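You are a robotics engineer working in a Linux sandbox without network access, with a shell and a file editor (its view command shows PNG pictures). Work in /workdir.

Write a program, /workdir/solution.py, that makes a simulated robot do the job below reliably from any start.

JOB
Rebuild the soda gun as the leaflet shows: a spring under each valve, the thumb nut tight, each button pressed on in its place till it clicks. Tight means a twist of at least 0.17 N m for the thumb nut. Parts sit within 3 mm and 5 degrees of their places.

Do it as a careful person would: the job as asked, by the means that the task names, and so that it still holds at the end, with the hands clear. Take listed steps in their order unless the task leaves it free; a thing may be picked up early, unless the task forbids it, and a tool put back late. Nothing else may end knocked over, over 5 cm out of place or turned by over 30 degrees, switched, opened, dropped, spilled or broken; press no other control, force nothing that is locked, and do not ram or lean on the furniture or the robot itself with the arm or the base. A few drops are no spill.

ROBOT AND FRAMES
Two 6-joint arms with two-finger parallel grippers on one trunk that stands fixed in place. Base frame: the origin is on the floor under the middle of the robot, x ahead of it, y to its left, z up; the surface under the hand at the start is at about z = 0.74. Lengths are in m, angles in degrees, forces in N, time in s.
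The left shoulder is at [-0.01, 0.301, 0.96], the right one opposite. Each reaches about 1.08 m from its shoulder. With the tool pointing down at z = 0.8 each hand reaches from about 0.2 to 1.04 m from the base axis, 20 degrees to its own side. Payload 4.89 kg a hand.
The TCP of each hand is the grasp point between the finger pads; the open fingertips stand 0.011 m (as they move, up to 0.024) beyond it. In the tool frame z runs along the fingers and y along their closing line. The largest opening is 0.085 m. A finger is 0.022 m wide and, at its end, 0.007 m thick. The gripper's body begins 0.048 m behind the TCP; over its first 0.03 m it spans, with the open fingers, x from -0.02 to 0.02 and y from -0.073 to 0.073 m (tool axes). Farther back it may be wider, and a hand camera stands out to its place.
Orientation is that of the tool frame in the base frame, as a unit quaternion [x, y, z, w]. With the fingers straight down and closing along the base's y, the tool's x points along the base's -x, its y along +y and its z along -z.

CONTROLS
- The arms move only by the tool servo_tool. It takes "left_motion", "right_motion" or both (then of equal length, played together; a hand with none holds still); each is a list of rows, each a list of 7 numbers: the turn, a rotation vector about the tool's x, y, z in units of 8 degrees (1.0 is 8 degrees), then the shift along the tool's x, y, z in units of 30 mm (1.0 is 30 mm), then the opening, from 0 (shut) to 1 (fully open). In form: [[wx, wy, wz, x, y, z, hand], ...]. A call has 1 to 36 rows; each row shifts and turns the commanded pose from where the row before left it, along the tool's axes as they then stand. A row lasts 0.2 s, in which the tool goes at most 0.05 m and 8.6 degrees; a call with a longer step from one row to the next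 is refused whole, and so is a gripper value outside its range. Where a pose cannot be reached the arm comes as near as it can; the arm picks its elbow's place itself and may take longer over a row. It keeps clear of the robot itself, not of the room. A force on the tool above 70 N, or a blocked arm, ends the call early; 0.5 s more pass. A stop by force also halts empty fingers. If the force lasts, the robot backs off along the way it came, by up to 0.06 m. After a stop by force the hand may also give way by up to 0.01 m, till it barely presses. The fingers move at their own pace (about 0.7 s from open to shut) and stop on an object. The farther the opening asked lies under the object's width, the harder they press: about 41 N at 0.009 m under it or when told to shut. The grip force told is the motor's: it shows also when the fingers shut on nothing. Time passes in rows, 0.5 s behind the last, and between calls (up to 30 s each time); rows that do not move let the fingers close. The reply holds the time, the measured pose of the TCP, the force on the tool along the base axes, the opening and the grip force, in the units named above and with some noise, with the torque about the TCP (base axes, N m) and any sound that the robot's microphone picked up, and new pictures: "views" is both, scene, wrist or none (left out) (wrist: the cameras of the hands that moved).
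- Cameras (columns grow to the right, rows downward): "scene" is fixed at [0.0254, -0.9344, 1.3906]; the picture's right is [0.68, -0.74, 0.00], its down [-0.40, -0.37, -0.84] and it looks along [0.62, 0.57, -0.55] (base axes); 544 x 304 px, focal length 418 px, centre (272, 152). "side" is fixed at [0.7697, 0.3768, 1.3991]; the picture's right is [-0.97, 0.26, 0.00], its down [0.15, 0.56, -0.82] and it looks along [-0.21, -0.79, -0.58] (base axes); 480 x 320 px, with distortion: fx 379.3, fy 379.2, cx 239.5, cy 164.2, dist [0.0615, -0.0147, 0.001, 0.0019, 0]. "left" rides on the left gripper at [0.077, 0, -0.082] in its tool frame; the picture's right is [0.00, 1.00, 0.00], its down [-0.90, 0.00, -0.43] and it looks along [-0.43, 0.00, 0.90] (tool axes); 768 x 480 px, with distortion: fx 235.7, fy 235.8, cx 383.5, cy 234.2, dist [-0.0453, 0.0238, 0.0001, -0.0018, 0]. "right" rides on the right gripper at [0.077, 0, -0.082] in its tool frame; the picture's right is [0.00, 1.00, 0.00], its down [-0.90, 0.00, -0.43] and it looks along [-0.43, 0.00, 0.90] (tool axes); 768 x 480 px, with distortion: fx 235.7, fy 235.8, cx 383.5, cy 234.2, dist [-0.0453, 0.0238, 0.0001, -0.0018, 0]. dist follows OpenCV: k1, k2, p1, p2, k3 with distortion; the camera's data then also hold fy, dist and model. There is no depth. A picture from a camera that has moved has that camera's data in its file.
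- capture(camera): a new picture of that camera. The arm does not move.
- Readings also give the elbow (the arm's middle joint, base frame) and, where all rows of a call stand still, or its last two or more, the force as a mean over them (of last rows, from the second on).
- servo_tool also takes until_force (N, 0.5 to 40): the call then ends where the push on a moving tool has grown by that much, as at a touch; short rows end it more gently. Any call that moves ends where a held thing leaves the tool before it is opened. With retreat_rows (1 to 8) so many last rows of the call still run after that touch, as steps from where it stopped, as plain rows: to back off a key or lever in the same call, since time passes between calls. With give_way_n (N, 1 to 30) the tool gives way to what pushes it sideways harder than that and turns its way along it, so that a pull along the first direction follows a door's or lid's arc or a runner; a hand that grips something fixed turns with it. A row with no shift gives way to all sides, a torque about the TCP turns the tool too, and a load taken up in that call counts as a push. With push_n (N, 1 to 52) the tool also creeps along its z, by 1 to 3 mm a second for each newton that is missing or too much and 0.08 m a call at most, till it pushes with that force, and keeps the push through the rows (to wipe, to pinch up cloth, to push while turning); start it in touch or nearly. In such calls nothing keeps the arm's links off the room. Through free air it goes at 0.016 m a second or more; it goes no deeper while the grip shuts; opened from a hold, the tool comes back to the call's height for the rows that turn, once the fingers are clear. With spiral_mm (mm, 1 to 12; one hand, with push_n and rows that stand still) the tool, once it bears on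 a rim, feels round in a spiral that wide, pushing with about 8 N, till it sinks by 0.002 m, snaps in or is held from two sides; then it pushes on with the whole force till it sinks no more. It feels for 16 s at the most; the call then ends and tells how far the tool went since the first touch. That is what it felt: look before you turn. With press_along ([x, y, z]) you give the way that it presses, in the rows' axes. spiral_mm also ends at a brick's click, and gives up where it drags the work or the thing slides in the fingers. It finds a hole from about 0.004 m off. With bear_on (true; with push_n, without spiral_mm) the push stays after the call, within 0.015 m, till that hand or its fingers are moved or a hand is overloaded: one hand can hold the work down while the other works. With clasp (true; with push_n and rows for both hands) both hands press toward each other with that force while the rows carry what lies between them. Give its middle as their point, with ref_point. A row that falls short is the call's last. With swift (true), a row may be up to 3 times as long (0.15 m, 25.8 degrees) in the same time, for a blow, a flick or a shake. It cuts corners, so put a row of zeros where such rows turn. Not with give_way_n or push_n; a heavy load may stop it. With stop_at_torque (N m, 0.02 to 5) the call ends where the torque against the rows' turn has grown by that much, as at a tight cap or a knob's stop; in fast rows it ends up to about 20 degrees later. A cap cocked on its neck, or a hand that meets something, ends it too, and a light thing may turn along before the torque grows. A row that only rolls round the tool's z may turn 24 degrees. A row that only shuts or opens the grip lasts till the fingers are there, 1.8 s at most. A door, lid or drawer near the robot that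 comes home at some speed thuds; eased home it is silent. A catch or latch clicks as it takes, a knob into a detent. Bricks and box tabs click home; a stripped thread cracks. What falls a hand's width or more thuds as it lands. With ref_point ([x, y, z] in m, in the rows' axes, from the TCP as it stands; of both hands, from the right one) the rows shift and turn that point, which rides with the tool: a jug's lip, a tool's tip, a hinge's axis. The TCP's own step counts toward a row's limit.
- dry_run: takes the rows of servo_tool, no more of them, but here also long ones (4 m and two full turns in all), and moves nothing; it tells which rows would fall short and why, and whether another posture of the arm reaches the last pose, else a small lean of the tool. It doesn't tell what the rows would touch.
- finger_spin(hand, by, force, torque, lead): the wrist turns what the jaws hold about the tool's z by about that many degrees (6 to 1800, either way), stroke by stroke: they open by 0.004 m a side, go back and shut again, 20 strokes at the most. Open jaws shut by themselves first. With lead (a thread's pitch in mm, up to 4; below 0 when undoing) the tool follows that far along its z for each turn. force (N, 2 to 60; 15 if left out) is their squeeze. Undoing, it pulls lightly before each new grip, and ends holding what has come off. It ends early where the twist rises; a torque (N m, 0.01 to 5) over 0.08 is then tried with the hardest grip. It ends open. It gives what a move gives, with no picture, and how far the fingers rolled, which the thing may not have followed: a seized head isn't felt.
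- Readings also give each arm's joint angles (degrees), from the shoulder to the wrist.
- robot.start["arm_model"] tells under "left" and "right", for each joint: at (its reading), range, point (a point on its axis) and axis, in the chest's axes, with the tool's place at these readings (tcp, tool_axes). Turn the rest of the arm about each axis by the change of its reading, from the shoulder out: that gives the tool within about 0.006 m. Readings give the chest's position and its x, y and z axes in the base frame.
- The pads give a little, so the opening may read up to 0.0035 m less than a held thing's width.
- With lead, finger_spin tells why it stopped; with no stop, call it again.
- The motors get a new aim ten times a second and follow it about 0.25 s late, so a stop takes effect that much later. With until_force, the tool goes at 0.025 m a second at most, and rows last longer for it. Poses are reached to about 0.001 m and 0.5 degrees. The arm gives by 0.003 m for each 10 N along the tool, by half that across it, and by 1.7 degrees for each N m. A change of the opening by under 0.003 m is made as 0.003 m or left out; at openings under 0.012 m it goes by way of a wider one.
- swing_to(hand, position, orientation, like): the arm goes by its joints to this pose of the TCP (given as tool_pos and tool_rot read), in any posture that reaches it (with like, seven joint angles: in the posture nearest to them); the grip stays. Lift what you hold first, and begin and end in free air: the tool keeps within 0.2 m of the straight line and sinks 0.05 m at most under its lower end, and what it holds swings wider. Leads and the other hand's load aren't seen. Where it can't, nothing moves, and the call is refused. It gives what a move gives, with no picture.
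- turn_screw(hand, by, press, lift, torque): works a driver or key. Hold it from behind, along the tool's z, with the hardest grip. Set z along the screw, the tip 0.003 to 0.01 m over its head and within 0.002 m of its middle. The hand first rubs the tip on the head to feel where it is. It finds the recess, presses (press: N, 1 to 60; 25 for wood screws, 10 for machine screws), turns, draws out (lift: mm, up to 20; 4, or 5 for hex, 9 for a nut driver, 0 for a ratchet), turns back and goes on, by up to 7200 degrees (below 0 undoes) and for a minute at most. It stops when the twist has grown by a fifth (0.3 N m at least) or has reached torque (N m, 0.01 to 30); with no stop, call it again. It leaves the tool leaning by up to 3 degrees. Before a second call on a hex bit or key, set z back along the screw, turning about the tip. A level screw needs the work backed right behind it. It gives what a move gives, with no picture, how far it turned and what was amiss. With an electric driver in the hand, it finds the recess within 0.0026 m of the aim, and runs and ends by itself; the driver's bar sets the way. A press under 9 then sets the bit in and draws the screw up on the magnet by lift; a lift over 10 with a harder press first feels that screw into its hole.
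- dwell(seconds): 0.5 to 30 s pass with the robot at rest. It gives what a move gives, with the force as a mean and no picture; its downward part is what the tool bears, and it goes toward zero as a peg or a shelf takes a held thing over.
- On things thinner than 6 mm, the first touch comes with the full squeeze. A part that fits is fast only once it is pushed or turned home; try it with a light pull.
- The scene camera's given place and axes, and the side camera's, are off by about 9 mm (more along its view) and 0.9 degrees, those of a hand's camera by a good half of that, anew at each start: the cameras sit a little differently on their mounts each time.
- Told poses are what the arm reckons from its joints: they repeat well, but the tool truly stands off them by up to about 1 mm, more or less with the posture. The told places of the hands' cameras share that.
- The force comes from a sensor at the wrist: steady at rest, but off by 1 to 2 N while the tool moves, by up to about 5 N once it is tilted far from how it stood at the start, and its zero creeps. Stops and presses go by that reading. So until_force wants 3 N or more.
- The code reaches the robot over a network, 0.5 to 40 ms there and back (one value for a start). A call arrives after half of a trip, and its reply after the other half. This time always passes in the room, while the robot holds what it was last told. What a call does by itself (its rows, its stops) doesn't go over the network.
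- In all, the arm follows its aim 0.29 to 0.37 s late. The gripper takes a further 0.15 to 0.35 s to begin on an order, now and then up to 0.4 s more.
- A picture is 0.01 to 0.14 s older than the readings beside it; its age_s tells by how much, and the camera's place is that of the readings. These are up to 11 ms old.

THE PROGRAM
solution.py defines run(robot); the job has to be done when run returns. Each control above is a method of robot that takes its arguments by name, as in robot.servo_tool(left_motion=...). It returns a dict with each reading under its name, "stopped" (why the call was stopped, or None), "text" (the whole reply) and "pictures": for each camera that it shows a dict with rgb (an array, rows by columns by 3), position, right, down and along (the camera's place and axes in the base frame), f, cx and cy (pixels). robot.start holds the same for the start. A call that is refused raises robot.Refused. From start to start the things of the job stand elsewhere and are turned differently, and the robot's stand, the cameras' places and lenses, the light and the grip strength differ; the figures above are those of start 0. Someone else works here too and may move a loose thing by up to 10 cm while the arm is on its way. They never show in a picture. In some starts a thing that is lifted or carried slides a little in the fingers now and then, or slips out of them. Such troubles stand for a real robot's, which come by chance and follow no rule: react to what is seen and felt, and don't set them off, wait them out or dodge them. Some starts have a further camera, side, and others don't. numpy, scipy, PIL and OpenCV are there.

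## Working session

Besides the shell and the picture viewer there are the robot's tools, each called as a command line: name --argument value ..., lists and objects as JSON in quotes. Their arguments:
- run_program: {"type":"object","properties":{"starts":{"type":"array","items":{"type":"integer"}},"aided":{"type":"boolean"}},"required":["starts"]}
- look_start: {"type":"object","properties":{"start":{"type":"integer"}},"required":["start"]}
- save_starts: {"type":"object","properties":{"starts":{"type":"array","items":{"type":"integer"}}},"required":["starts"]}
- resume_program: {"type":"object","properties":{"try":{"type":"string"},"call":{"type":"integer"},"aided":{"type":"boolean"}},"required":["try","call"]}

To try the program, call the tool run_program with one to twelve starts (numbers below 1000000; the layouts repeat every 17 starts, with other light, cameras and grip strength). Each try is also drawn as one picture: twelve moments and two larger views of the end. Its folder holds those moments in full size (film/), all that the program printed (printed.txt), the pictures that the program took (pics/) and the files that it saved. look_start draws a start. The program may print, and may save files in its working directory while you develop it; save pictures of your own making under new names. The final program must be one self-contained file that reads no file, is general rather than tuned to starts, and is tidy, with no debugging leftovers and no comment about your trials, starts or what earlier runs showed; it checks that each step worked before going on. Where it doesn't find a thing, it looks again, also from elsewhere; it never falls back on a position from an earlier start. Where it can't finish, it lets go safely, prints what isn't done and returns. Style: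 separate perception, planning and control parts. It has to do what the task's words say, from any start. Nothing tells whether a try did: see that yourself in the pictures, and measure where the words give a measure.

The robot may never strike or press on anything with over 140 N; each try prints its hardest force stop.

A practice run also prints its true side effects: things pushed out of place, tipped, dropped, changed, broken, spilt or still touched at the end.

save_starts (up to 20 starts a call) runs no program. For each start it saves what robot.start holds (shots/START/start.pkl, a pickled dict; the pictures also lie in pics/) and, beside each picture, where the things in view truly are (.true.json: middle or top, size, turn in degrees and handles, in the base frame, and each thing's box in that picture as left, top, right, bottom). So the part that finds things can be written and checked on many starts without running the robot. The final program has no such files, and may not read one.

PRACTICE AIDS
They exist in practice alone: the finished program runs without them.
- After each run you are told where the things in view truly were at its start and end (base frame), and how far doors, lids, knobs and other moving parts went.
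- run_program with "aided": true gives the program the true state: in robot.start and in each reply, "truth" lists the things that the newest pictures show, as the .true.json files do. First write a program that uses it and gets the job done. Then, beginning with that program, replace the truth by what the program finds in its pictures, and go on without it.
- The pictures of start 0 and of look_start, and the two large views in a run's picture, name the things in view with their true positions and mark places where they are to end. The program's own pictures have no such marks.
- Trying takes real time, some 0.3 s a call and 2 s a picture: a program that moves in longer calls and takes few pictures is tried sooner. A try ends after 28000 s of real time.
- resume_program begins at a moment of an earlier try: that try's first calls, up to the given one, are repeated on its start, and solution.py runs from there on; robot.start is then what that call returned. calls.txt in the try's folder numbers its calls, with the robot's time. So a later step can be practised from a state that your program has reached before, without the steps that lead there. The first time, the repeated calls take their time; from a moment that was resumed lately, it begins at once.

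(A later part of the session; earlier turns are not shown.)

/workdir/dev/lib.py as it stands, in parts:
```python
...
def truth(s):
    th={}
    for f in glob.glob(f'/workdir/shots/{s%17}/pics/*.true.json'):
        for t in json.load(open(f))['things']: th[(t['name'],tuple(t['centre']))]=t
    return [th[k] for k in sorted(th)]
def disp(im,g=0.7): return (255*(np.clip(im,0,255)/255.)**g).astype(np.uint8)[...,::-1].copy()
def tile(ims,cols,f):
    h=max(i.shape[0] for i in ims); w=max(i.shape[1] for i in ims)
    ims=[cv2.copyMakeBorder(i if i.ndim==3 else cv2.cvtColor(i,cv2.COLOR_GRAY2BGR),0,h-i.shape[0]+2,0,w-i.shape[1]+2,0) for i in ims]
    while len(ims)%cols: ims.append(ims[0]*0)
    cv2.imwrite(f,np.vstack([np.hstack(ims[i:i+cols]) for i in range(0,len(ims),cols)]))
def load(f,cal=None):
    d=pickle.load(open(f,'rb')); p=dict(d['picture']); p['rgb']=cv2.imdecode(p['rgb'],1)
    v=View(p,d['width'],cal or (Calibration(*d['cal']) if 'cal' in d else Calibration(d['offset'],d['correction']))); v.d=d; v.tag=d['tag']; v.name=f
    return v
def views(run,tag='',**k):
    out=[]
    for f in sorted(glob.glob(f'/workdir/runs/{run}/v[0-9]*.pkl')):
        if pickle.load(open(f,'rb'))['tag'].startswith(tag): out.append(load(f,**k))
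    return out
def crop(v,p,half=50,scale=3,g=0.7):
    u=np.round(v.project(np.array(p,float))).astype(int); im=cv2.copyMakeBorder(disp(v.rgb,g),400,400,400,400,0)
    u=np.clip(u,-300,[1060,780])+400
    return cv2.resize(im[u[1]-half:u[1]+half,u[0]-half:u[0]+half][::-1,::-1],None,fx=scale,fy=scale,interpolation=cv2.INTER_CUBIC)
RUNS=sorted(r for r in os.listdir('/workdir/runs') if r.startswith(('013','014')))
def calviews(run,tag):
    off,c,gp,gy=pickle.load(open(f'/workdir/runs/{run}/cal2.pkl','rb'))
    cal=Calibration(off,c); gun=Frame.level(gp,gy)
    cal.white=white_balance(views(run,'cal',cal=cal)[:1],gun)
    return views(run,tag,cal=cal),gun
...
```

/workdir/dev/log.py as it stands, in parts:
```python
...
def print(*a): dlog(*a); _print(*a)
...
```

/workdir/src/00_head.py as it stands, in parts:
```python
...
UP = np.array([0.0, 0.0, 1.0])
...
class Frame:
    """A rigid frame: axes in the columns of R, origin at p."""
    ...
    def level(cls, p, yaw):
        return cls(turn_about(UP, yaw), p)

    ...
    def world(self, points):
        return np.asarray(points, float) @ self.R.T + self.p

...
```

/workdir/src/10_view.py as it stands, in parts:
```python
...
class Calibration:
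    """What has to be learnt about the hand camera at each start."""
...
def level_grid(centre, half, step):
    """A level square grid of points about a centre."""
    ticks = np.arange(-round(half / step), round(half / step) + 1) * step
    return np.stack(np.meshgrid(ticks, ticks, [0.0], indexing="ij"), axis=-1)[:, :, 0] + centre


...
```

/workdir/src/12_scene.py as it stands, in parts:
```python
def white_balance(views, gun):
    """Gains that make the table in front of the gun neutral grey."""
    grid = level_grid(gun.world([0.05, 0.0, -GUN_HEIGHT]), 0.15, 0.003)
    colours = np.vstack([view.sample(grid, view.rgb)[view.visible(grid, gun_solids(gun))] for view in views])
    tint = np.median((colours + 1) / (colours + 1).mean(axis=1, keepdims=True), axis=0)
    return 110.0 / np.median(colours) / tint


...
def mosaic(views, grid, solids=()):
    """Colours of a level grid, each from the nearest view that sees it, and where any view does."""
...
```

View /workdir/start0/pics/000_scene.png

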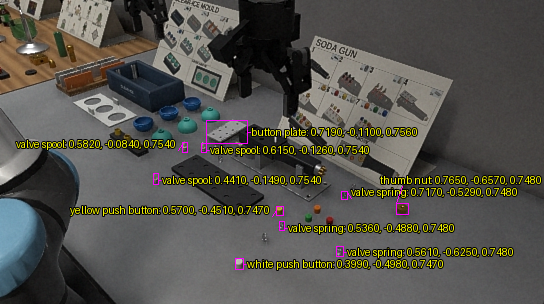

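```bash
cd /workdir && cat dev/e5.py dev/e6.py dev/e9.py dev/t4.py; ls runs runs/013_start1020; ls /tmp/*.png | head -50; python3 -c "
exec(open('dev/lib.py').read())
for t in truth(0): print({k:v for k,v in t.items() if k!='box'})
"
```

```text
def run(robot):
    robot=_Spy(robot); arm=Arm(robot)
    robot.swing_to(hand='left',position=[0.45,0.30,1.12],orientation=[0,1,0,0],like=robot.start['left_joint angles'])
    arm.swing(Pose([0.72,-0.28,1.08],0,-12)); arm.move(rest=2)
    robot.tag='over'; v=arm.look()
    arm.offset=v.tool.p-arm.position; v=View(v.picture,v.opening,arm.offset,arm.correction)
    gun=find_gun(v,(0.75,-0.28),0.25); print('gun',gun.p,gun.yaw)
    vs=[];es=[]
    for spin,h in((0,0.10),(-90,0.10),(-90,0.05),(0,0.05),(90,0.05),(90,0.10)):
        arm.move(Pose(gun.p+heading(spin)*0.055+UP*h,spin),rest=2)
        robot.tag='cal'; v=arm.look(); vs.append(v); es.append(v.tool.p+arm.offset-arm.position)
    print(np.array(es)); arm.offset=np.mean(es,0)
    vs=[View(v.picture,v.opening,arm.offset,arm.correction) for v in vs]
    gun=find_gun(vs[0],gun.p,0.06); print('gun',gun.p,gun.yaw)
    s0=gun.yaw+90
    spot=gun.world([0.095,0,0]); arm.opening=0
    arm.move(Pose(spot+UP*0.06,s0),Pose(spot+UP*0.032,s0),rest=2)
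    arm.move(Pose(spot+UP*0.016,s0),step=0.002,until_force=4); arm.move(rest=3)
    top=arm.position[2]-0.0241; print('top',top)
    arm.move(Pose(spot+UP*0.08,s0))
    gun=Frame.level([*gun.p[:2],top],gun.yaw)
    arm.correction,gun,res=calibrate(vs,gun); print('cal',np.degrees(arm.correction[:3]),arm.correction[3:]*1000,gun.p,gun.yaw,res)
    _pk.dump((arm.offset,arm.correction,gun.p,gun.yaw),open('cal.pkl','wb'))
    springs=[[0.407,-0.208],[0.439,-0.293],[0.569,-0.459],[0.574,-0.05],[0.655,-0.068],[0.788,-0.343]]
    spools=[[0.396,-0.259],[0.481,-0.059],[0.602,-0.318],[0.723,-0.543],[0.767,-0.406],[0.776,-0.219]]
    offs=[(0,0),(0,0),(0,0),(.002,0),(0,.002),(-.0025,-.002)]
    SAFE=0.92
    for kind,ps,tip,depth in(('spring',springs,0.007,0.006),('spool',spools,0.017,0.012)):
        for i,xy in enumerate(ps):
            print('====',kind,i)
            g=Pose([*xy,0.74+tip+0.024],0); arm.opening=0.03
            arm.move(Pose([*arm.pose.p[:2],SAFE],arm.pose.spin),Pose([*xy,SAFE],0),g.moved(UP*0.05),rest=2)
            robot.tag=f'pre {kind} {i}'; arm.look()
            arm.move(g,step=0.015,rest=1); arm.grip(0)
            b=gun.world(BORES[i]+[*offs[i],0]); at=Pose(b+UP*(tip+0.024),s0)
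            arm.move(Pose([*xy,SAFE],0),Pose([*b[:2],SAFE],s0),at.moved(UP*0.004),rest=2)
            robot.tag=f'held {kind} {i}'; arm.look()
            ok=arm.move(at.moved(-UP*depth),step=0.002,until_force=4); arm.move(rest=3)
            d=at.p[2]-arm.position[2]; print('depth',d,'lateral',arm.position-at.p)
            if d<0.003:
                arm.move(rest=2,push_n=4,spiral_mm=5); print(arm.reading['text'][:600])
                arm.move(rest=3)
                print('depth',at.p[2]-arm.position[2],'lateral',arm.position-at.p)
                arm.pose=Pose(arm.position,s0)
            arm.grip(0.02)
            p=arm.pose
            arm.move(p.moved(UP*0.03),step=0.01,rest=2); print('sync',arm.position-arm.pose.p)
            arm.swing(Pose(gun.p+heading(s0)*0.07+UP*0.06,s0)); arm.move(rest=1)
            robot.tag=f'done {kind} {i}'; arm.look()
def run(robot):
    robot=_Spy(robot); arm=Arm(robot)
    arm.offset,arm.correction,gp,gy=_pk.load(open('/workdir/runs/007_start3/cal2.pkl','rb')); gun=Frame.level(gp,gy)
    arm.swing(Pose([0.74,-0.2,0.92],0)); arm.opening=0.075
    arm.move(Pose([0.74,-0.15,0.90],0),rest=2)
    robot.tag='plate'; v=arm.look()
    sc,pl=match_holes(v,[0.69,-0.15,0.759],0.1,PLATE_HOLES,PLATE_HOLE_RADIUS,0.001)
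    pl=fit_level_frame(PLATE_HOLES,np.array([fit_hole(v,b,PLATE_HOLE_RADIUS,0.002)[0] for b in pl.world(PLATE_HOLES)]))
    print('plate',sc,pl.p,pl.yaw,pl.world([0.0145,0,0]))
    tip=fingertip(0.058); print(tip)
    g=Pose(pl.world([0.0145,0,-0.0075+tip]),wrap(pl.yaw)); arm.opening=0.072
    arm.move(g.moved(UP*0.12),g.moved(UP*0.03),rest=2); robot.tag='pre plate'; arm.look()
    arm.move(g,step=0.01,rest=1); arm.grip(0.04)
    arm.move(g.moved(UP*0.02),step=0.01)
    at=Pose(gun.world([0.0145,0,-0.0075+tip+0.006]),gun.yaw)
    arm.move(Pose([*g.p[:2],0.92],g.spin),Pose([*at.p[:2],0.92],at.spin),at.moved(UP*0.022),rest=2)
    robot.tag='held plate'; v=arm.look()
    for h in PLATE_HOLES:
        c,s=fit_hole(v,gun.world(h+[0,0,0.028]),PLATE_HOLE_RADIUS,0.002); print(gun.local(c)-h,s)
    arm.move(at.moved(-UP*0.003),step=0.002,until_force=4); arm.move(rest=3)
    print('above seat',arm.position-at.p)
    robot.tag='down plate'; v=arm.look()
    if arm.position[2]-at.p[2]>0.006:
        arm.move(rest=2,push_n=4,spiral_mm=3); arm.move(rest=2); arm.pose=Pose(arm.position,at.spin)
        print('above seat',arm.position-at.p)
    arm.grip(0.07); arm.move(arm.pose.moved(UP*0.06),step=0.015)
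    s0=gun.yaw+90
    arm.move(Pose(gun.p+heading(s0)*0.07+UP*0.07,s0),rest=2); robot.tag='done plate'; arm.look()
    # nut
    xy=[0.759,-0.451]; arm.opening=0.045; tip=fingertip(0.025)
    g=Pose([*xy,0.74+0.005+tip],0)
    arm.move(Pose([*arm.pose.p[:2],0.92],s0),Pose([*xy,0.92],0),g.moved(UP*0.05),rest=2); robot.tag='pre nut'; arm.look()
    arm.move(g,step=0.015,rest=1); arm.grip(0.0)
    at=Pose(gun.world(STUD+[0,0,STUD_HEIGHT+0.005+tip]),s0)
    arm.move(Pose([*xy,0.92],0),Pose([*at.p[:2],0.92],s0),at.moved(UP*0.005),rest=2); robot.tag='held nut'; arm.look()
    arm.move(at.moved(-UP*0.014),step=0.002,until_force=4); arm.move(rest=3)
    print('nut',arm.position-at.p); robot.tag='down nut'; arm.look()
def run(robot):
    robot=_Spy(robot); arm=Arm(robot)
    arm.offset,arm.correction,gp,gy=_pk.load(open('/workdir/runs/007_start3/cal2.pkl','rb')); gun=Frame.level(gp,gy)
    s0=gun.yaw; arm.opening=0.032
    arm.swing(Pose(arm.position+UP*0.06,0))
    bs=[(0.457,-0.236),(0.459,-0.405),(0.513,-0.426),(0.774,-0.308),(0.506,-0.586),(0.563,-0.425)]
    offs=[(0,0),(0,0),(0,0.002),(0.002,0),(0.001,0.001),(0,0)]
    for i,xy in enumerate(bs):
        print('=====',i)
        tip=0.024; arm.opening=0.032; sp=0 if i!=5 else 90
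        g=Pose([*xy,0.74+0.007+tip],sp)
        arm.move(Pose([*arm.pose.p[:2],0.92],arm.pose.spin),Pose([*xy,0.92],sp),g.moved(UP*0.05),rest=2); robot.tag=f'pre button {i}'; arm.look()
        arm.move(g,step=0.015,rest=1); arm.grip(0)
        at=Pose(gun.world(BORES[i]+[*offs[i],0.016+0.007+tip]),s0)
        arm.move(Pose([*xy,0.92],sp),Pose([*at.p[:2],0.92],s0),at.moved(UP*0.005),rest=2); robot.tag=f'held button {i}'; arm.look()
        arm.move(at.moved(-UP*0.010),step=0.002,until_force=4); arm.move(rest=3)
        print('touch',arm.position-at.p)
        if i in(2,3,4) and arm.position[2]-at.p[2]>-0.002:
            arm.move(rest=2,push_n=4,spiral_mm=4); arm.move(rest=2); arm.pose=Pose(arm.position,s0); print('spiral',arm.position-at.p)
        if i%2==1:
            arm.grip(0.02); arm.move(arm.pose.moved(UP*0.03),step=0.01); arm.grip(0); robot.tag=f'set button {i}'; arm.move(rest=2); arm.look()
            at=Pose(gun.world(BORES[i]+[0,0,0.016+0.014+tip]),s0)
            arm.move(at.moved(UP*0.004),rest=1); arm.move(at.moved(-UP*0.010),step=0.002,until_force=4); arm.move(rest=3)
            print('touch top',arm.position-at.p)
        for k in range(16):
            arm.move(arm.pose.moved(-UP*0.0012),rest=3)
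            print('PRESS',round(arm.position[2]-at.p[2],4),round(arm.pose.p[2]-at.p[2],4),arm.reading['right_mean force'],[l for l in arm.reading['text'].split('\n') if 'sound' in l or 'click' in l])
            if arm.force[2]>28: break
        arm.move(arm.pose.moved(UP*0.008),step=0.004,rest=2)
        if i%2==0: arm.grip(0.02)
        arm.move(arm.pose.moved(UP*0.03),step=0.01)
        arm.move(Pose(gun.p+heading(s0)*0.07+UP*0.08,s0),rest=2); robot.tag=f'done button {i}'; arm.look()
exec(open('/workdir/dev/lib.py').read())
ims=[]
for run in [RUNS[int(a)] for a in sys.argv[1:]]:
    vs,gun=calviews(run,'survey'); vs+=calviews(run,'wide')[0]+calviews(run,'over')[0]
    st=0.0015
    X,Y=np.meshgrid(np.arange(1.2,0.3,-st),np.arange(0.3,-0.75,-st),indexing='ij'); P=np.stack([X,Y,X*0+0.745],-1)
    best=np.full(X.shape,1e9); out=np.zeros(X.shape+(3,),np.float32)
    for v in vs:
        m=v.sample(P,v.open_area(),cv2.INTER_NEAREST)>0; d=np.linalg.norm(P-v.camera.p,axis=-1); d[~m]=1e9
        im=v.sample(P,v.rgb); k=d<best; out[k]=im[k]; best[k]=d[k]
    ims.append(disp(out))
tile(ims,2,'/tmp/a.png')
runs:
002_start0
003_start0
005_start0
006_start0
006_start4
007_start3
008_start3
009_start3
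010_start3
011_start3
012_start3
013_start1020
013_start1021
013_start1022
013_start1023
013_start1024
013_start1025
014_start1026
014_start1027
014_start1028
014_start1029
014_start1030
014_start1031
014_start1032
014_start1033
014_start1034
014_start1035
014_start1036

runs/013_start1020:
cal.pkl
cal2.pkl
calls.txt
film
film.png
pics
printed.txt
solution.py
v0004.pkl
v0006.pkl
v0008.pkl
v0011.pkl
v0013.pkl
v0015.pkl
v0017.pkl
v0019.pkl
v0021.pkl
v0027.pkl
v0029.pkl
v0031.pkl
v0033.pkl
v0035.pkl
v0037.pkl
v0039.pkl
v0041.pkl
v0043.pkl
/tmp/a.png
/tmp/g.png
/tmp/g0.png
/tmp/g1.png
/tmp/g2.png
/tmp/m1.png
/tmp/m2.png
{'name': 'button plate', 'centre': [0.719, -0.11, 0.756], 'size': [0.117, 0.058, 0.005], 'yaw': 5.0, 'tilt': 0, 'foot_top_z': [0.754, 0.759]}
{'name': 'thumb nut', 'centre': [0.765, -0.657, 0.748], 'size': [0.025, 0.025, 0.016], 'yaw': 96.0, 'tilt': 0, 'foot_top_z': [0.74, 0.756]}
{'name': 'valve spool', 'centre': [0.441, -0.149, 0.754], 'size': [0.012, 0.012, 0.028], 'yaw': -104.0, 'tilt': 0, 'foot_top_z': [0.74, 0.768]}
{'name': 'valve spool', 'centre': [0.582, -0.084, 0.754], 'size': [0.012, 0.012, 0.028], 'yaw': -86.0, 'tilt': 0, 'foot_top_z': [0.74, 0.768]}
{'name': 'valve spool', 'centre': [0.615, -0.126, 0.754], 'size': [0.012, 0.012, 0.028], 'yaw': 86.0, 'tilt': 0, 'foot_top_z': [0.74, 0.768]}
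{'name': 'valve spool', 'centre': [0.63, -0.163, 0.754], 'size': [0.012, 0.012, 0.028], 'yaw': 110.0, 'tilt': 0, 'foot_top_z': [0.74, 0.768]}
{'name': 'valve spool', 'centre': [0.704, -0.178, 0.746], 'size': [0.012, 0.012, 0.028], 'yaw': 179.0, 'tilt': 90, 'foot_top_z': [0.738, 0.754]}
{'name': 'valve spool', 'centre': [0.739, -0.175, 0.754], 'size': [0.012, 0.012, 0.028], 'yaw': -38.0, 'tilt': 0, 'foot_top_z': [0.74, 0.768]}
{'name': 'valve spring', 'centre': [0.484, -0.487, 0.748], 'size': [0.012, 0.012, 0.016], 'yaw': -38.0, 'tilt': 0, 'foot_top_z': [0.74, 0.756]}
{'name': 'valve spring', 'centre': [0.536, -0.488, 0.748], 'size': [0.012, 0.012, 0.016], 'yaw': -18.0, 'tilt': 0, 'foot_top_z': [0.74, 0.756]}
{'name': 'valve spring', 'centre': [0.561, -0.625, 0.748], 'size': [0.012, 0.012, 0.016], 'yaw': 109.0, 'tilt': 0, 'foot_top_z': [0.74, 0.756]}
{'name': 'valve spring', 'centre': [0.614, -0.198, 0.748], 'size': [0.012, 0.012, 0.016], 'yaw': -177.0, 'tilt': 0, 'foot_top_z': [0.74, 0.756]}
{'name': 'valve spring', 'centre': [0.717, -0.529, 0.748], 'size': [0.012, 0.012, 0.016], 'yaw': -118.0, 'tilt': 0, 'foot_top_z': [0.74, 0.756]}
{'name': 'valve spring', 'centre': [0.756, -0.53, 0.748], 'size': [0.012, 0.012, 0.016], 'yaw': 31.0, 'tilt': 0, 'foot_top_z': [0.74, 0.756]}
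{'name': 'white push button', 'centre': [0.399, -0.498, 0.747], 'size': [0.016, 0.016, 0.014], 'yaw': -150.0, 'tilt': 0, 'foot_top_z': [0.74, 0.754]}
{'name': 'yellow push button', 'centre': [0.57, -0.451, 0.747], 'size': [0.016, 0.016, 0.014], 'yaw': 4.0, 'tilt': 0, 'foot_top_z': [0.74, 0.754]}
```

```bash
cd /workdir && sed -i 's/^RACK_SIZE = .*/RACK_SIZE = (0.253, 0.084, 0.012)/' src/00_head.py && cat > dev/t4.py <<'EOF'
exec(open('/workdir/dev/lib.py').read())
ims=[]
for run in [RUNS[int(a)] for a in sys.argv[1:]]:
    vs,gun=calviews(run,'survey'); vs+=calviews(run,'wide')[0]+calviews(run,'over')[0]
    grid=level_grid([0.72,-0.25,0.747],0.5,0.0012)
    rgb,seen=mosaic(vs,grid)
    ims.append(disp(rgb)[::-1,::-1][80:-60])
tile(ims,2,'/tmp/a.png')
EOF
python3 dev/t4.py 0 13 6 15; cat dev/t8.py; ls runs/00[2356]*/pics | head -80
```

```text
exec(open('/workdir/dev/lib.py').read())
ims=[]
for run in RUNS[2:4]:
    sv,gun=calviews(run,'survey')
    for v in (sv[4],sv[7]):
        X,Y=np.meshgrid(np.arange(-0.06,0.06,0.0005),np.arange(-0.15,0.15,0.0005),indexing='ij')
        P=np.stack([X+gun.p[0]-0.15,Y+gun.p[1]+0.005,X*0+0.752],-1)
        im=v.sample(P); ims.append(np.clip(im*2,0,255).astype(np.uint8))
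        g=np.abs(np.diff(ndi.gaussian_filter1d(im[100:140].mean(0),1))); h=np.abs(np.diff(ndi.gaussian_filter1d(im[:,200:400].mean(1),1)))
        print((g[:300].argmax()+.5)*.5-150,(300.5+g[300:].argmax())*.5-150,(h[:120].argmax()+.5)*.5-60,(120.5+h[120:].argmax())*.5-60)
tile(ims,2,'/tmp/a.png')
vs,gun=calviews(RUNS[6],'wide'); print([(np.round(f.p[:2]-gun.p[:2],3),f.yaw,round(w,3)) for f,w in find_leaflets(calviews(RUNS[6],'over')[0]+vs,gun)])
runs/002_start0/pics:
000_left.json
000_left.png
000_right.json
000_right.png
000_scene.json
000_scene.png
000_side.json
000_side.png
002_right.json
002_right.png
004_right.json
004_right.png
006_right.json
006_right.png
009_right.json
009_right.png
011_right.json
011_right.png
013_right.json
013_right.png
015_right.json
015_right.png
018_right.json
018_right.png
020_right.json
020_right.png
022_right.json
022_right.png
026_right.json
026_right.png
031_right.json
031_right.png
035_right.json
035_right.png
038_right.json
038_right.png

runs/003_start0/pics:
000_left.json
000_left.png
000_right.json
000_right.png
000_scene.json
000_scene.png
000_side.json
000_side.png
005_right.json
005_right.png
007_right.json
007_right.png
009_right.json
009_right.png
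011_right.json
011_right.png
014_right.json
014_right.png
016_right.json
016_right.png
018_right.json
018_right.png
021_right.json
021_right.png
024_right.json
024_right.png
026_right.json
026_right.png
028_right.json
028_right.png
031_right.json
031_right.png
033_right.json
033_right.png
035_right.json
035_right.png
038_right.json
038_right.png
043_right.json
043_right.png
049_right.json
```

View /tmp/a.png

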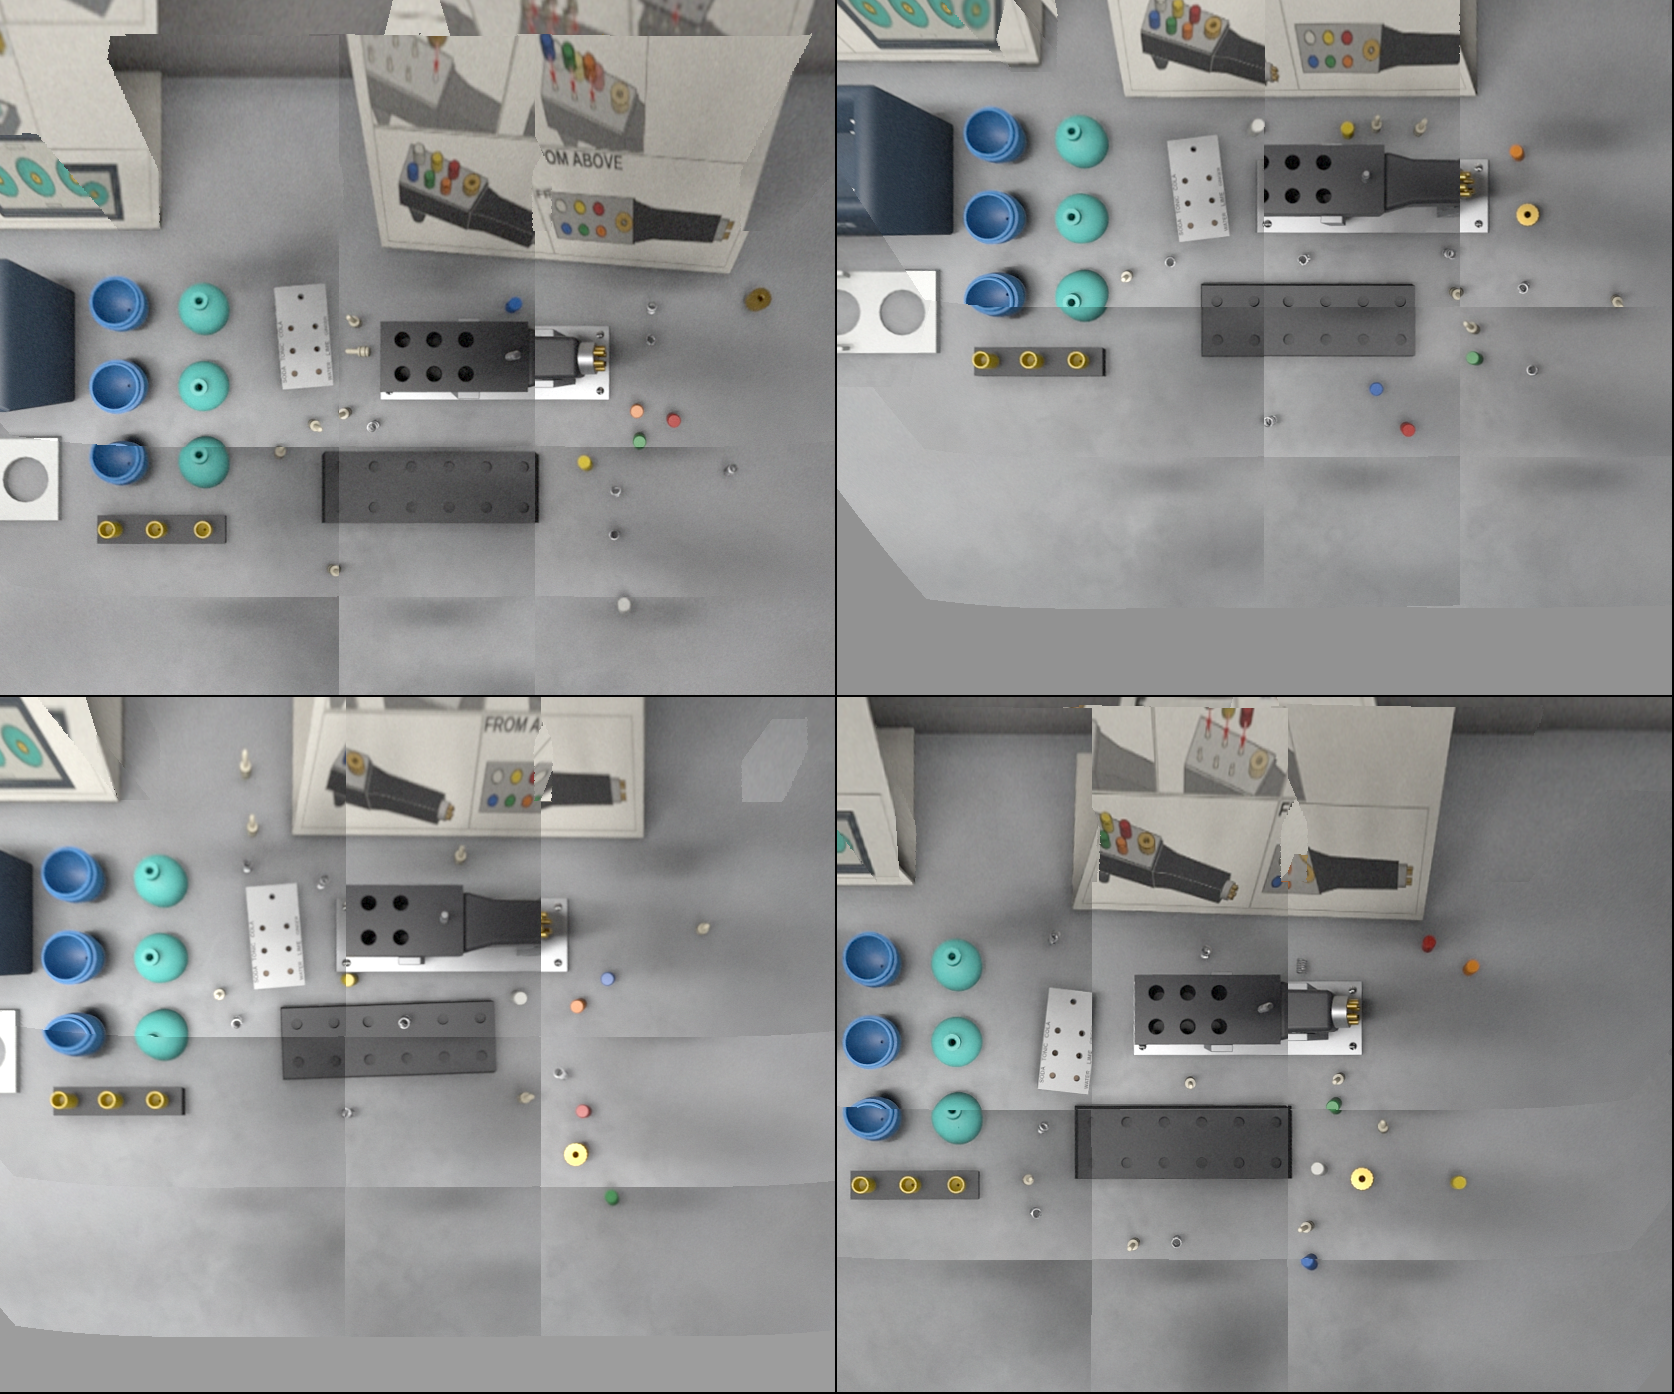

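```bash
cd /workdir && cat > dev/t9.py <<'EOF'
exec(open('/workdir/dev/lib.py').read())
off,c,gp,gy=pickle.load(open('/workdir/runs/007_start3/cal2.pkl','rb'))
cal=Calibration(off,c); gun=Frame.level(gp,gy)
cal.white=white_balance(views('007_start3','cal',cal=cal)[:1],gun)
ims=[]
for run in ('007_start3','008_start3','012_start3'):
    for v in views(run,'pre',cal=cal):
        p=v.d['pose'][0]; ims.append(crop(v,[p[0],p[1],0.75],32,4))
for run in ('007_start3','008_start3','012_start3'):
    for v in views(run,'held',cal=cal)[::2]:
        p=v.d['pose'][0]; ims.append(crop(v,p-UP*0.02,40,3.2))
tile(ims,6,'/tmp/a.png')
EOF
python3 dev/t9.py
```

```text
(no output)
```

View /tmp/a.png

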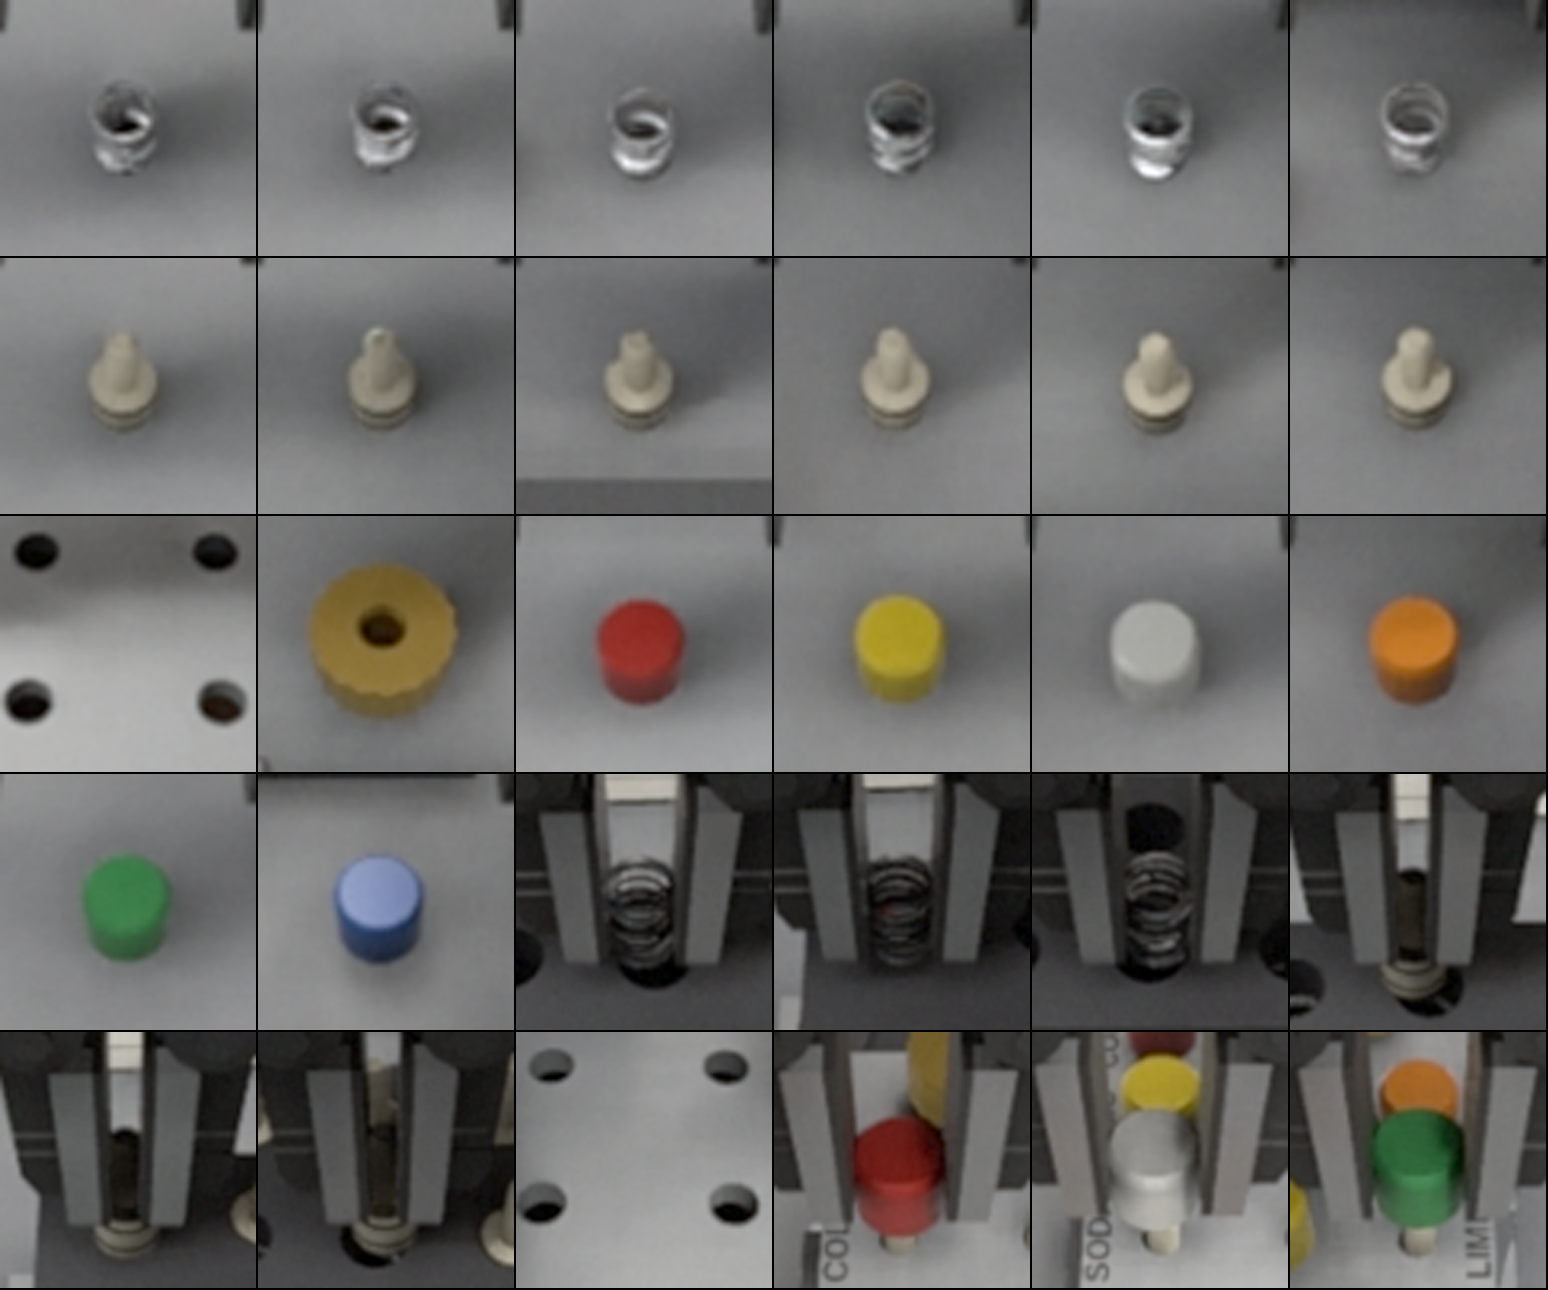

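```bash
cd /workdir && python3 -c "
import pickle,numpy as np
np.set_printoptions(precision=4,suppress=True)
for s in (0,6,13):
    d=pickle.load(open(f'shots/{s}/start.pkl','rb'))
    m=d['arm_model']['right']
    if s==0:
        print(type(m), m.keys() if isinstance(m,dict) else len(m))
        for k,v in m.items():
            if k=='joints':
                for j in v: print(j)
            else: print(k,v)
    print(d['chest position'],d['right_tool_pos'],d['left_tool_pos'],m['joints'][0]['point'] if 'joints' in m else '')
"; grep -h "dry" -r runs/*/calls.txt | head -3; head -c 1500 runs/005_start0/printed.txt
```

```text
<class 'dict'> dict_keys(['at', 'range', 'point', 'axis', 'slides', 'tcp', 'tool_axes'])
at [-37.11, -16.44, 0.0, 109.06, 92.57, 90.01, -37.04]
range [[-170.0, 170.0], [-95.0, 112.0], [0.0, 0.0], [2.0, 164.0], [-66.0, 273.0], [-170.0, 170.0], [-175.0, 175.0]]
point [[0.06, -0.42, 0.0], [0.1433, -0.3099, 0.0], [0.1433, -0.3099, 0.0], [-0.0317, -0.3419, 0.4076], [0.2806, -0.5781, 0.3897], [0.3572, -0.4768, 0.3897], [0.4369, -0.5371, 0.2896]]
axis [[0.0, 0.0, 1.0], [0.6033, 0.7975, 0.0], [0.0, 0.0, 0.0], [0.6033, 0.7975, 0.0], [-0.6033, -0.7975, 0.0], [-0.7975, 0.6033, 0.0008], [-0.0008, 0.0004, -1.0]]
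slides [False, False, False, False, False, False, False]
tcp [0.4368, -0.5371, 0.1476]
tool_axes [[-1.0, 0.0011, 0.0008], [0.0011, 1.0, 0.0004], [-0.0008, 0.0004, -1.0]]
[0.0, 0.0001, 0.9599] [0.4371, -0.5371, 1.1078] [0.5597, -0.0298, 1.0729] 
[-0.0001, -0.0, 0.9601] [0.63, -0.4849, 1.1379] [0.4712, 0.0549, 1.109] 
[0.0001, -0.0002, 0.96] [0.471, -0.5212, 1.0655] [0.5603, -0.021, 1.0585] 
76 108.6 s dry_run
left go [0.45 0.25 1.1 ] err [-0.7  0.   0.3] [ 0.23 -0.11  0.  ] F [0.4, -0.1, 0.1] w 0.0853 0.0 None t 2.3
right go [ 0.68 -0.27  0.95] err [-0.2  0.  -0.3] [0.23 0.23 0.  ] F [-0.5, -0.5, 0.6] w 0.0853 0.1 None t 4.9
right go [ 0.68 -0.27  0.88] err [-0.5 -0.7 -0.6] [-0.34  0.    0.  ] F [-0.1, 0.2, 0.5] w 0.0216 0.1 None t 6.6
[0.6794, -0.2707, 0.8794] [0.0, 1.0, 0.003, 0.0]
[0.6795, -0.2707, 0.8794] [0.0, 1.0, 0.003, 0.0]
[0.6794, -0.2707, 0.8794] [0.0, 1.0, 0.003, 0.0]
right go [ 0.6803 -0.27    0.88  ] err [-0.1  0.2 -0.5] [-0.34  0.    0.  ] F [-0.1, -0.4, 0.3] w 0.0216 0.1 None t 10.5
right go [ 0.6806 -0.27    0.88  ] err [-0.4  0.1 -0.6] [-0.34  0.    0.  ] F [-0.3, -0.2, 0.5] w 0.0216 0.1 None t 11.4
right go [ 0.6809 -0.27    0.88  ] err [-0.1 -0.5 -0.3] [-0.34  0.    0.  ] F [0.0, -0.2, 0.0] w 0.0216 0.1 None t 12.2
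right go [ 0.6806 -0.27    0.88  ] err [ 0.2 -0.4 -0.3] [-0.34  0.    0.  ] F [-0.3, -0.2, 0.0] w 0.0216 0.1 None t 13.0
right go [ 0.6803 -0.27    0.88  ] err [-0.2  0.1 -0.5] [-0.34  0.    0.  ] F [-0.2, 0.0, 0.2] w 0.0216 0.1 None t 13.8
right go [ 0.68 -0.27  0.88] err [ 0.1  0.1 -0.5] [-0.34  0.    0.  ] F [-0.1, -0.3, -0.1] w 0.0216 0.1 None t 14.7
right go [ 0.681 -0.27   0.88 ] err [-0.1 -0.6 -0.5] [-0.34  0.    0.  ] F [-0.2, 0.1, 0.3] w 0.0216 0.0 None t 15.5
right go [ 0.68 -0.27  0.88] err [ 0.2  0.1 -0.6] [-0.34  0.    0.  ] F [-0.5, -0.2, 0.5] w 0.0216 0.0 None t 16.3
right go [ 0.68   -0.2697  0.88  ] err [ 0.2 -0.2 -0.5] [-0.34  0.   
```

```bash
cd /workdir && cat > dev/t9.py <<'EOF'
exec(open('/workdir/dev/lib.py').read())
off,c,gp,gy=pickle.load(open('/workdir/runs/007_start3/cal2.pkl','rb'))
cal=Calibration(off,c); gun=Frame.level(gp,gy)
cal.white=white_balance(views('007_start3','cal',cal=cal)[:1],gun)
ims=[]
for run,idx in (('007_start3',(1,4,5,8,11)),('008_start3',(0,)),('012_start3',(1,4,5))):
    vs=views(run,'done',cal=cal)
    for i in idx:
        v=vs[i]; ims.append(crop(v,gun.world([0.02,0,0]),110,2.2))
tile(ims,3,'/tmp/a.png')
EOF
python3 dev/t9.py; grep -v "^  #" runs/007_start3/log.txt 2>/dev/null| head -5; ls runs/007_start3 | head -8; head -c 2500 runs/007_start3/calls.txt
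```

```text
cal.pkl
cal2.pkl
calls.txt
film
film.png
pics
printed.txt
solution.py
1 1.6 s swing_to
2 3.2 s swing_to
3 4.3 s servo_tool
4 4.3 s capture
5 6.8 s servo_tool
6 6.8 s capture
7 10.3 s servo_tool
8 10.3 s capture
9 11.8 s servo_tool
10 11.8 s capture
11 15.3 s servo_tool
12 15.3 s capture
13 18.8 s servo_tool
14 18.8 s capture
15 20.3 s servo_tool
16 20.3 s capture
17 24.2 s servo_tool
18 26.4 s servo_tool
19 27.7 s servo_tool
20 28.8 s servo_tool
21 33.0 s servo_tool
22 33.0 s capture
23 34.7 s servo_tool
24 36.1 s servo_tool
25 40.0 s servo_tool
26 40.0 s capture
27 41.1 s servo_tool
28 42.4 s servo_tool
29 49.9 s servo_tool
30 51.1 s servo_tool
31 52.4 s servo_tool
32 54.1 s servo_tool
33 55.2 s swing_to
34 56.0 s servo_tool
35 56.0 s capture
36 59.7 s servo_tool
37 59.7 s capture
38 61.5 s servo_tool
39 62.9 s servo_tool
40 66.6 s servo_tool
41 66.6 s capture
42 67.9 s servo_tool
43 69.1 s servo_tool
44 72.1 s servo_tool
45 73.3 s servo_tool
46 75.0 s servo_tool
47 76.7 s servo_tool
48 77.8 s swing_to
49 78.6 s servo_tool
50 78.6 s capture
51 81.9 s servo_tool
52 81.9 s capture
53 83.6 s servo_tool
54 85.1 s servo_tool
55 88.7 s servo_tool
56 88.7 s capture
57 89.8 s servo_tool
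58 91.1 s servo_tool
59 97.2 s servo_tool
60 98.5 s servo_tool
61 99.5 s servo_tool
62 101.2 s servo_tool
63 102.3 s swing_to
64 103.1 s servo_tool
65 103.1 s capture
66 106.6 s servo_tool
67 106.6 s capture
68 108.3 s servo_tool
69 109.8 s servo_tool
70 113.5 s servo_tool
71 113.5 s capture
72 114.6 s servo_tool
73 115.9 s servo_tool
74 126.4 s servo_tool
75 127.7 s servo_tool
76 128.9 s servo_tool
77 130.6 s servo_tool
78 131.8 s swing_to
79 132.6 s servo_tool
80 132.6 s capture
81 135.7 s servo_tool
82 135.7 s capture
83 137.4 s servo_tool
84 138.9 s servo_tool
85 142.4 s servo_tool
86 142.4 s capture
87 143.5 s servo_tool
88 144.7 s servo_tool
89 148.4 s servo_tool
90 149.7 s servo_tool
91 151.0 s servo_tool
92 152.6 s servo_tool
93 153.8 s swing_to
94 154.7 s servo_tool
95 154.7 s capture
96 157.0 s servo_tool
97 157.0 s capture
98 158.7 s servo_tool
99 159.9 s servo_tool
100 163.0 s servo_tool
101 163.0 s capture
102 164.1 s servo_tool
103 165.4 s servo_tool
104 175.0 s servo_tool
105 176.3 s servo_tool
106 177.3 s servo_tool
107 179.0 s servo_tool
108 180.2 s swing_to
109 181.0 s servo_tool
110 181.0 s capture
111 184.9 s servo_tool
112 184.9 s capture
113 186.7 s servo_tool
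114 188.1 s servo_tool
115 192.0 s servo_tool
116 192.0 s capture
117 193.1 s servo_tool
118 194.4 s servo_tool
119 200.9 s servo_tool
120 202.2 s servo_tool
121 203.3 s 
```

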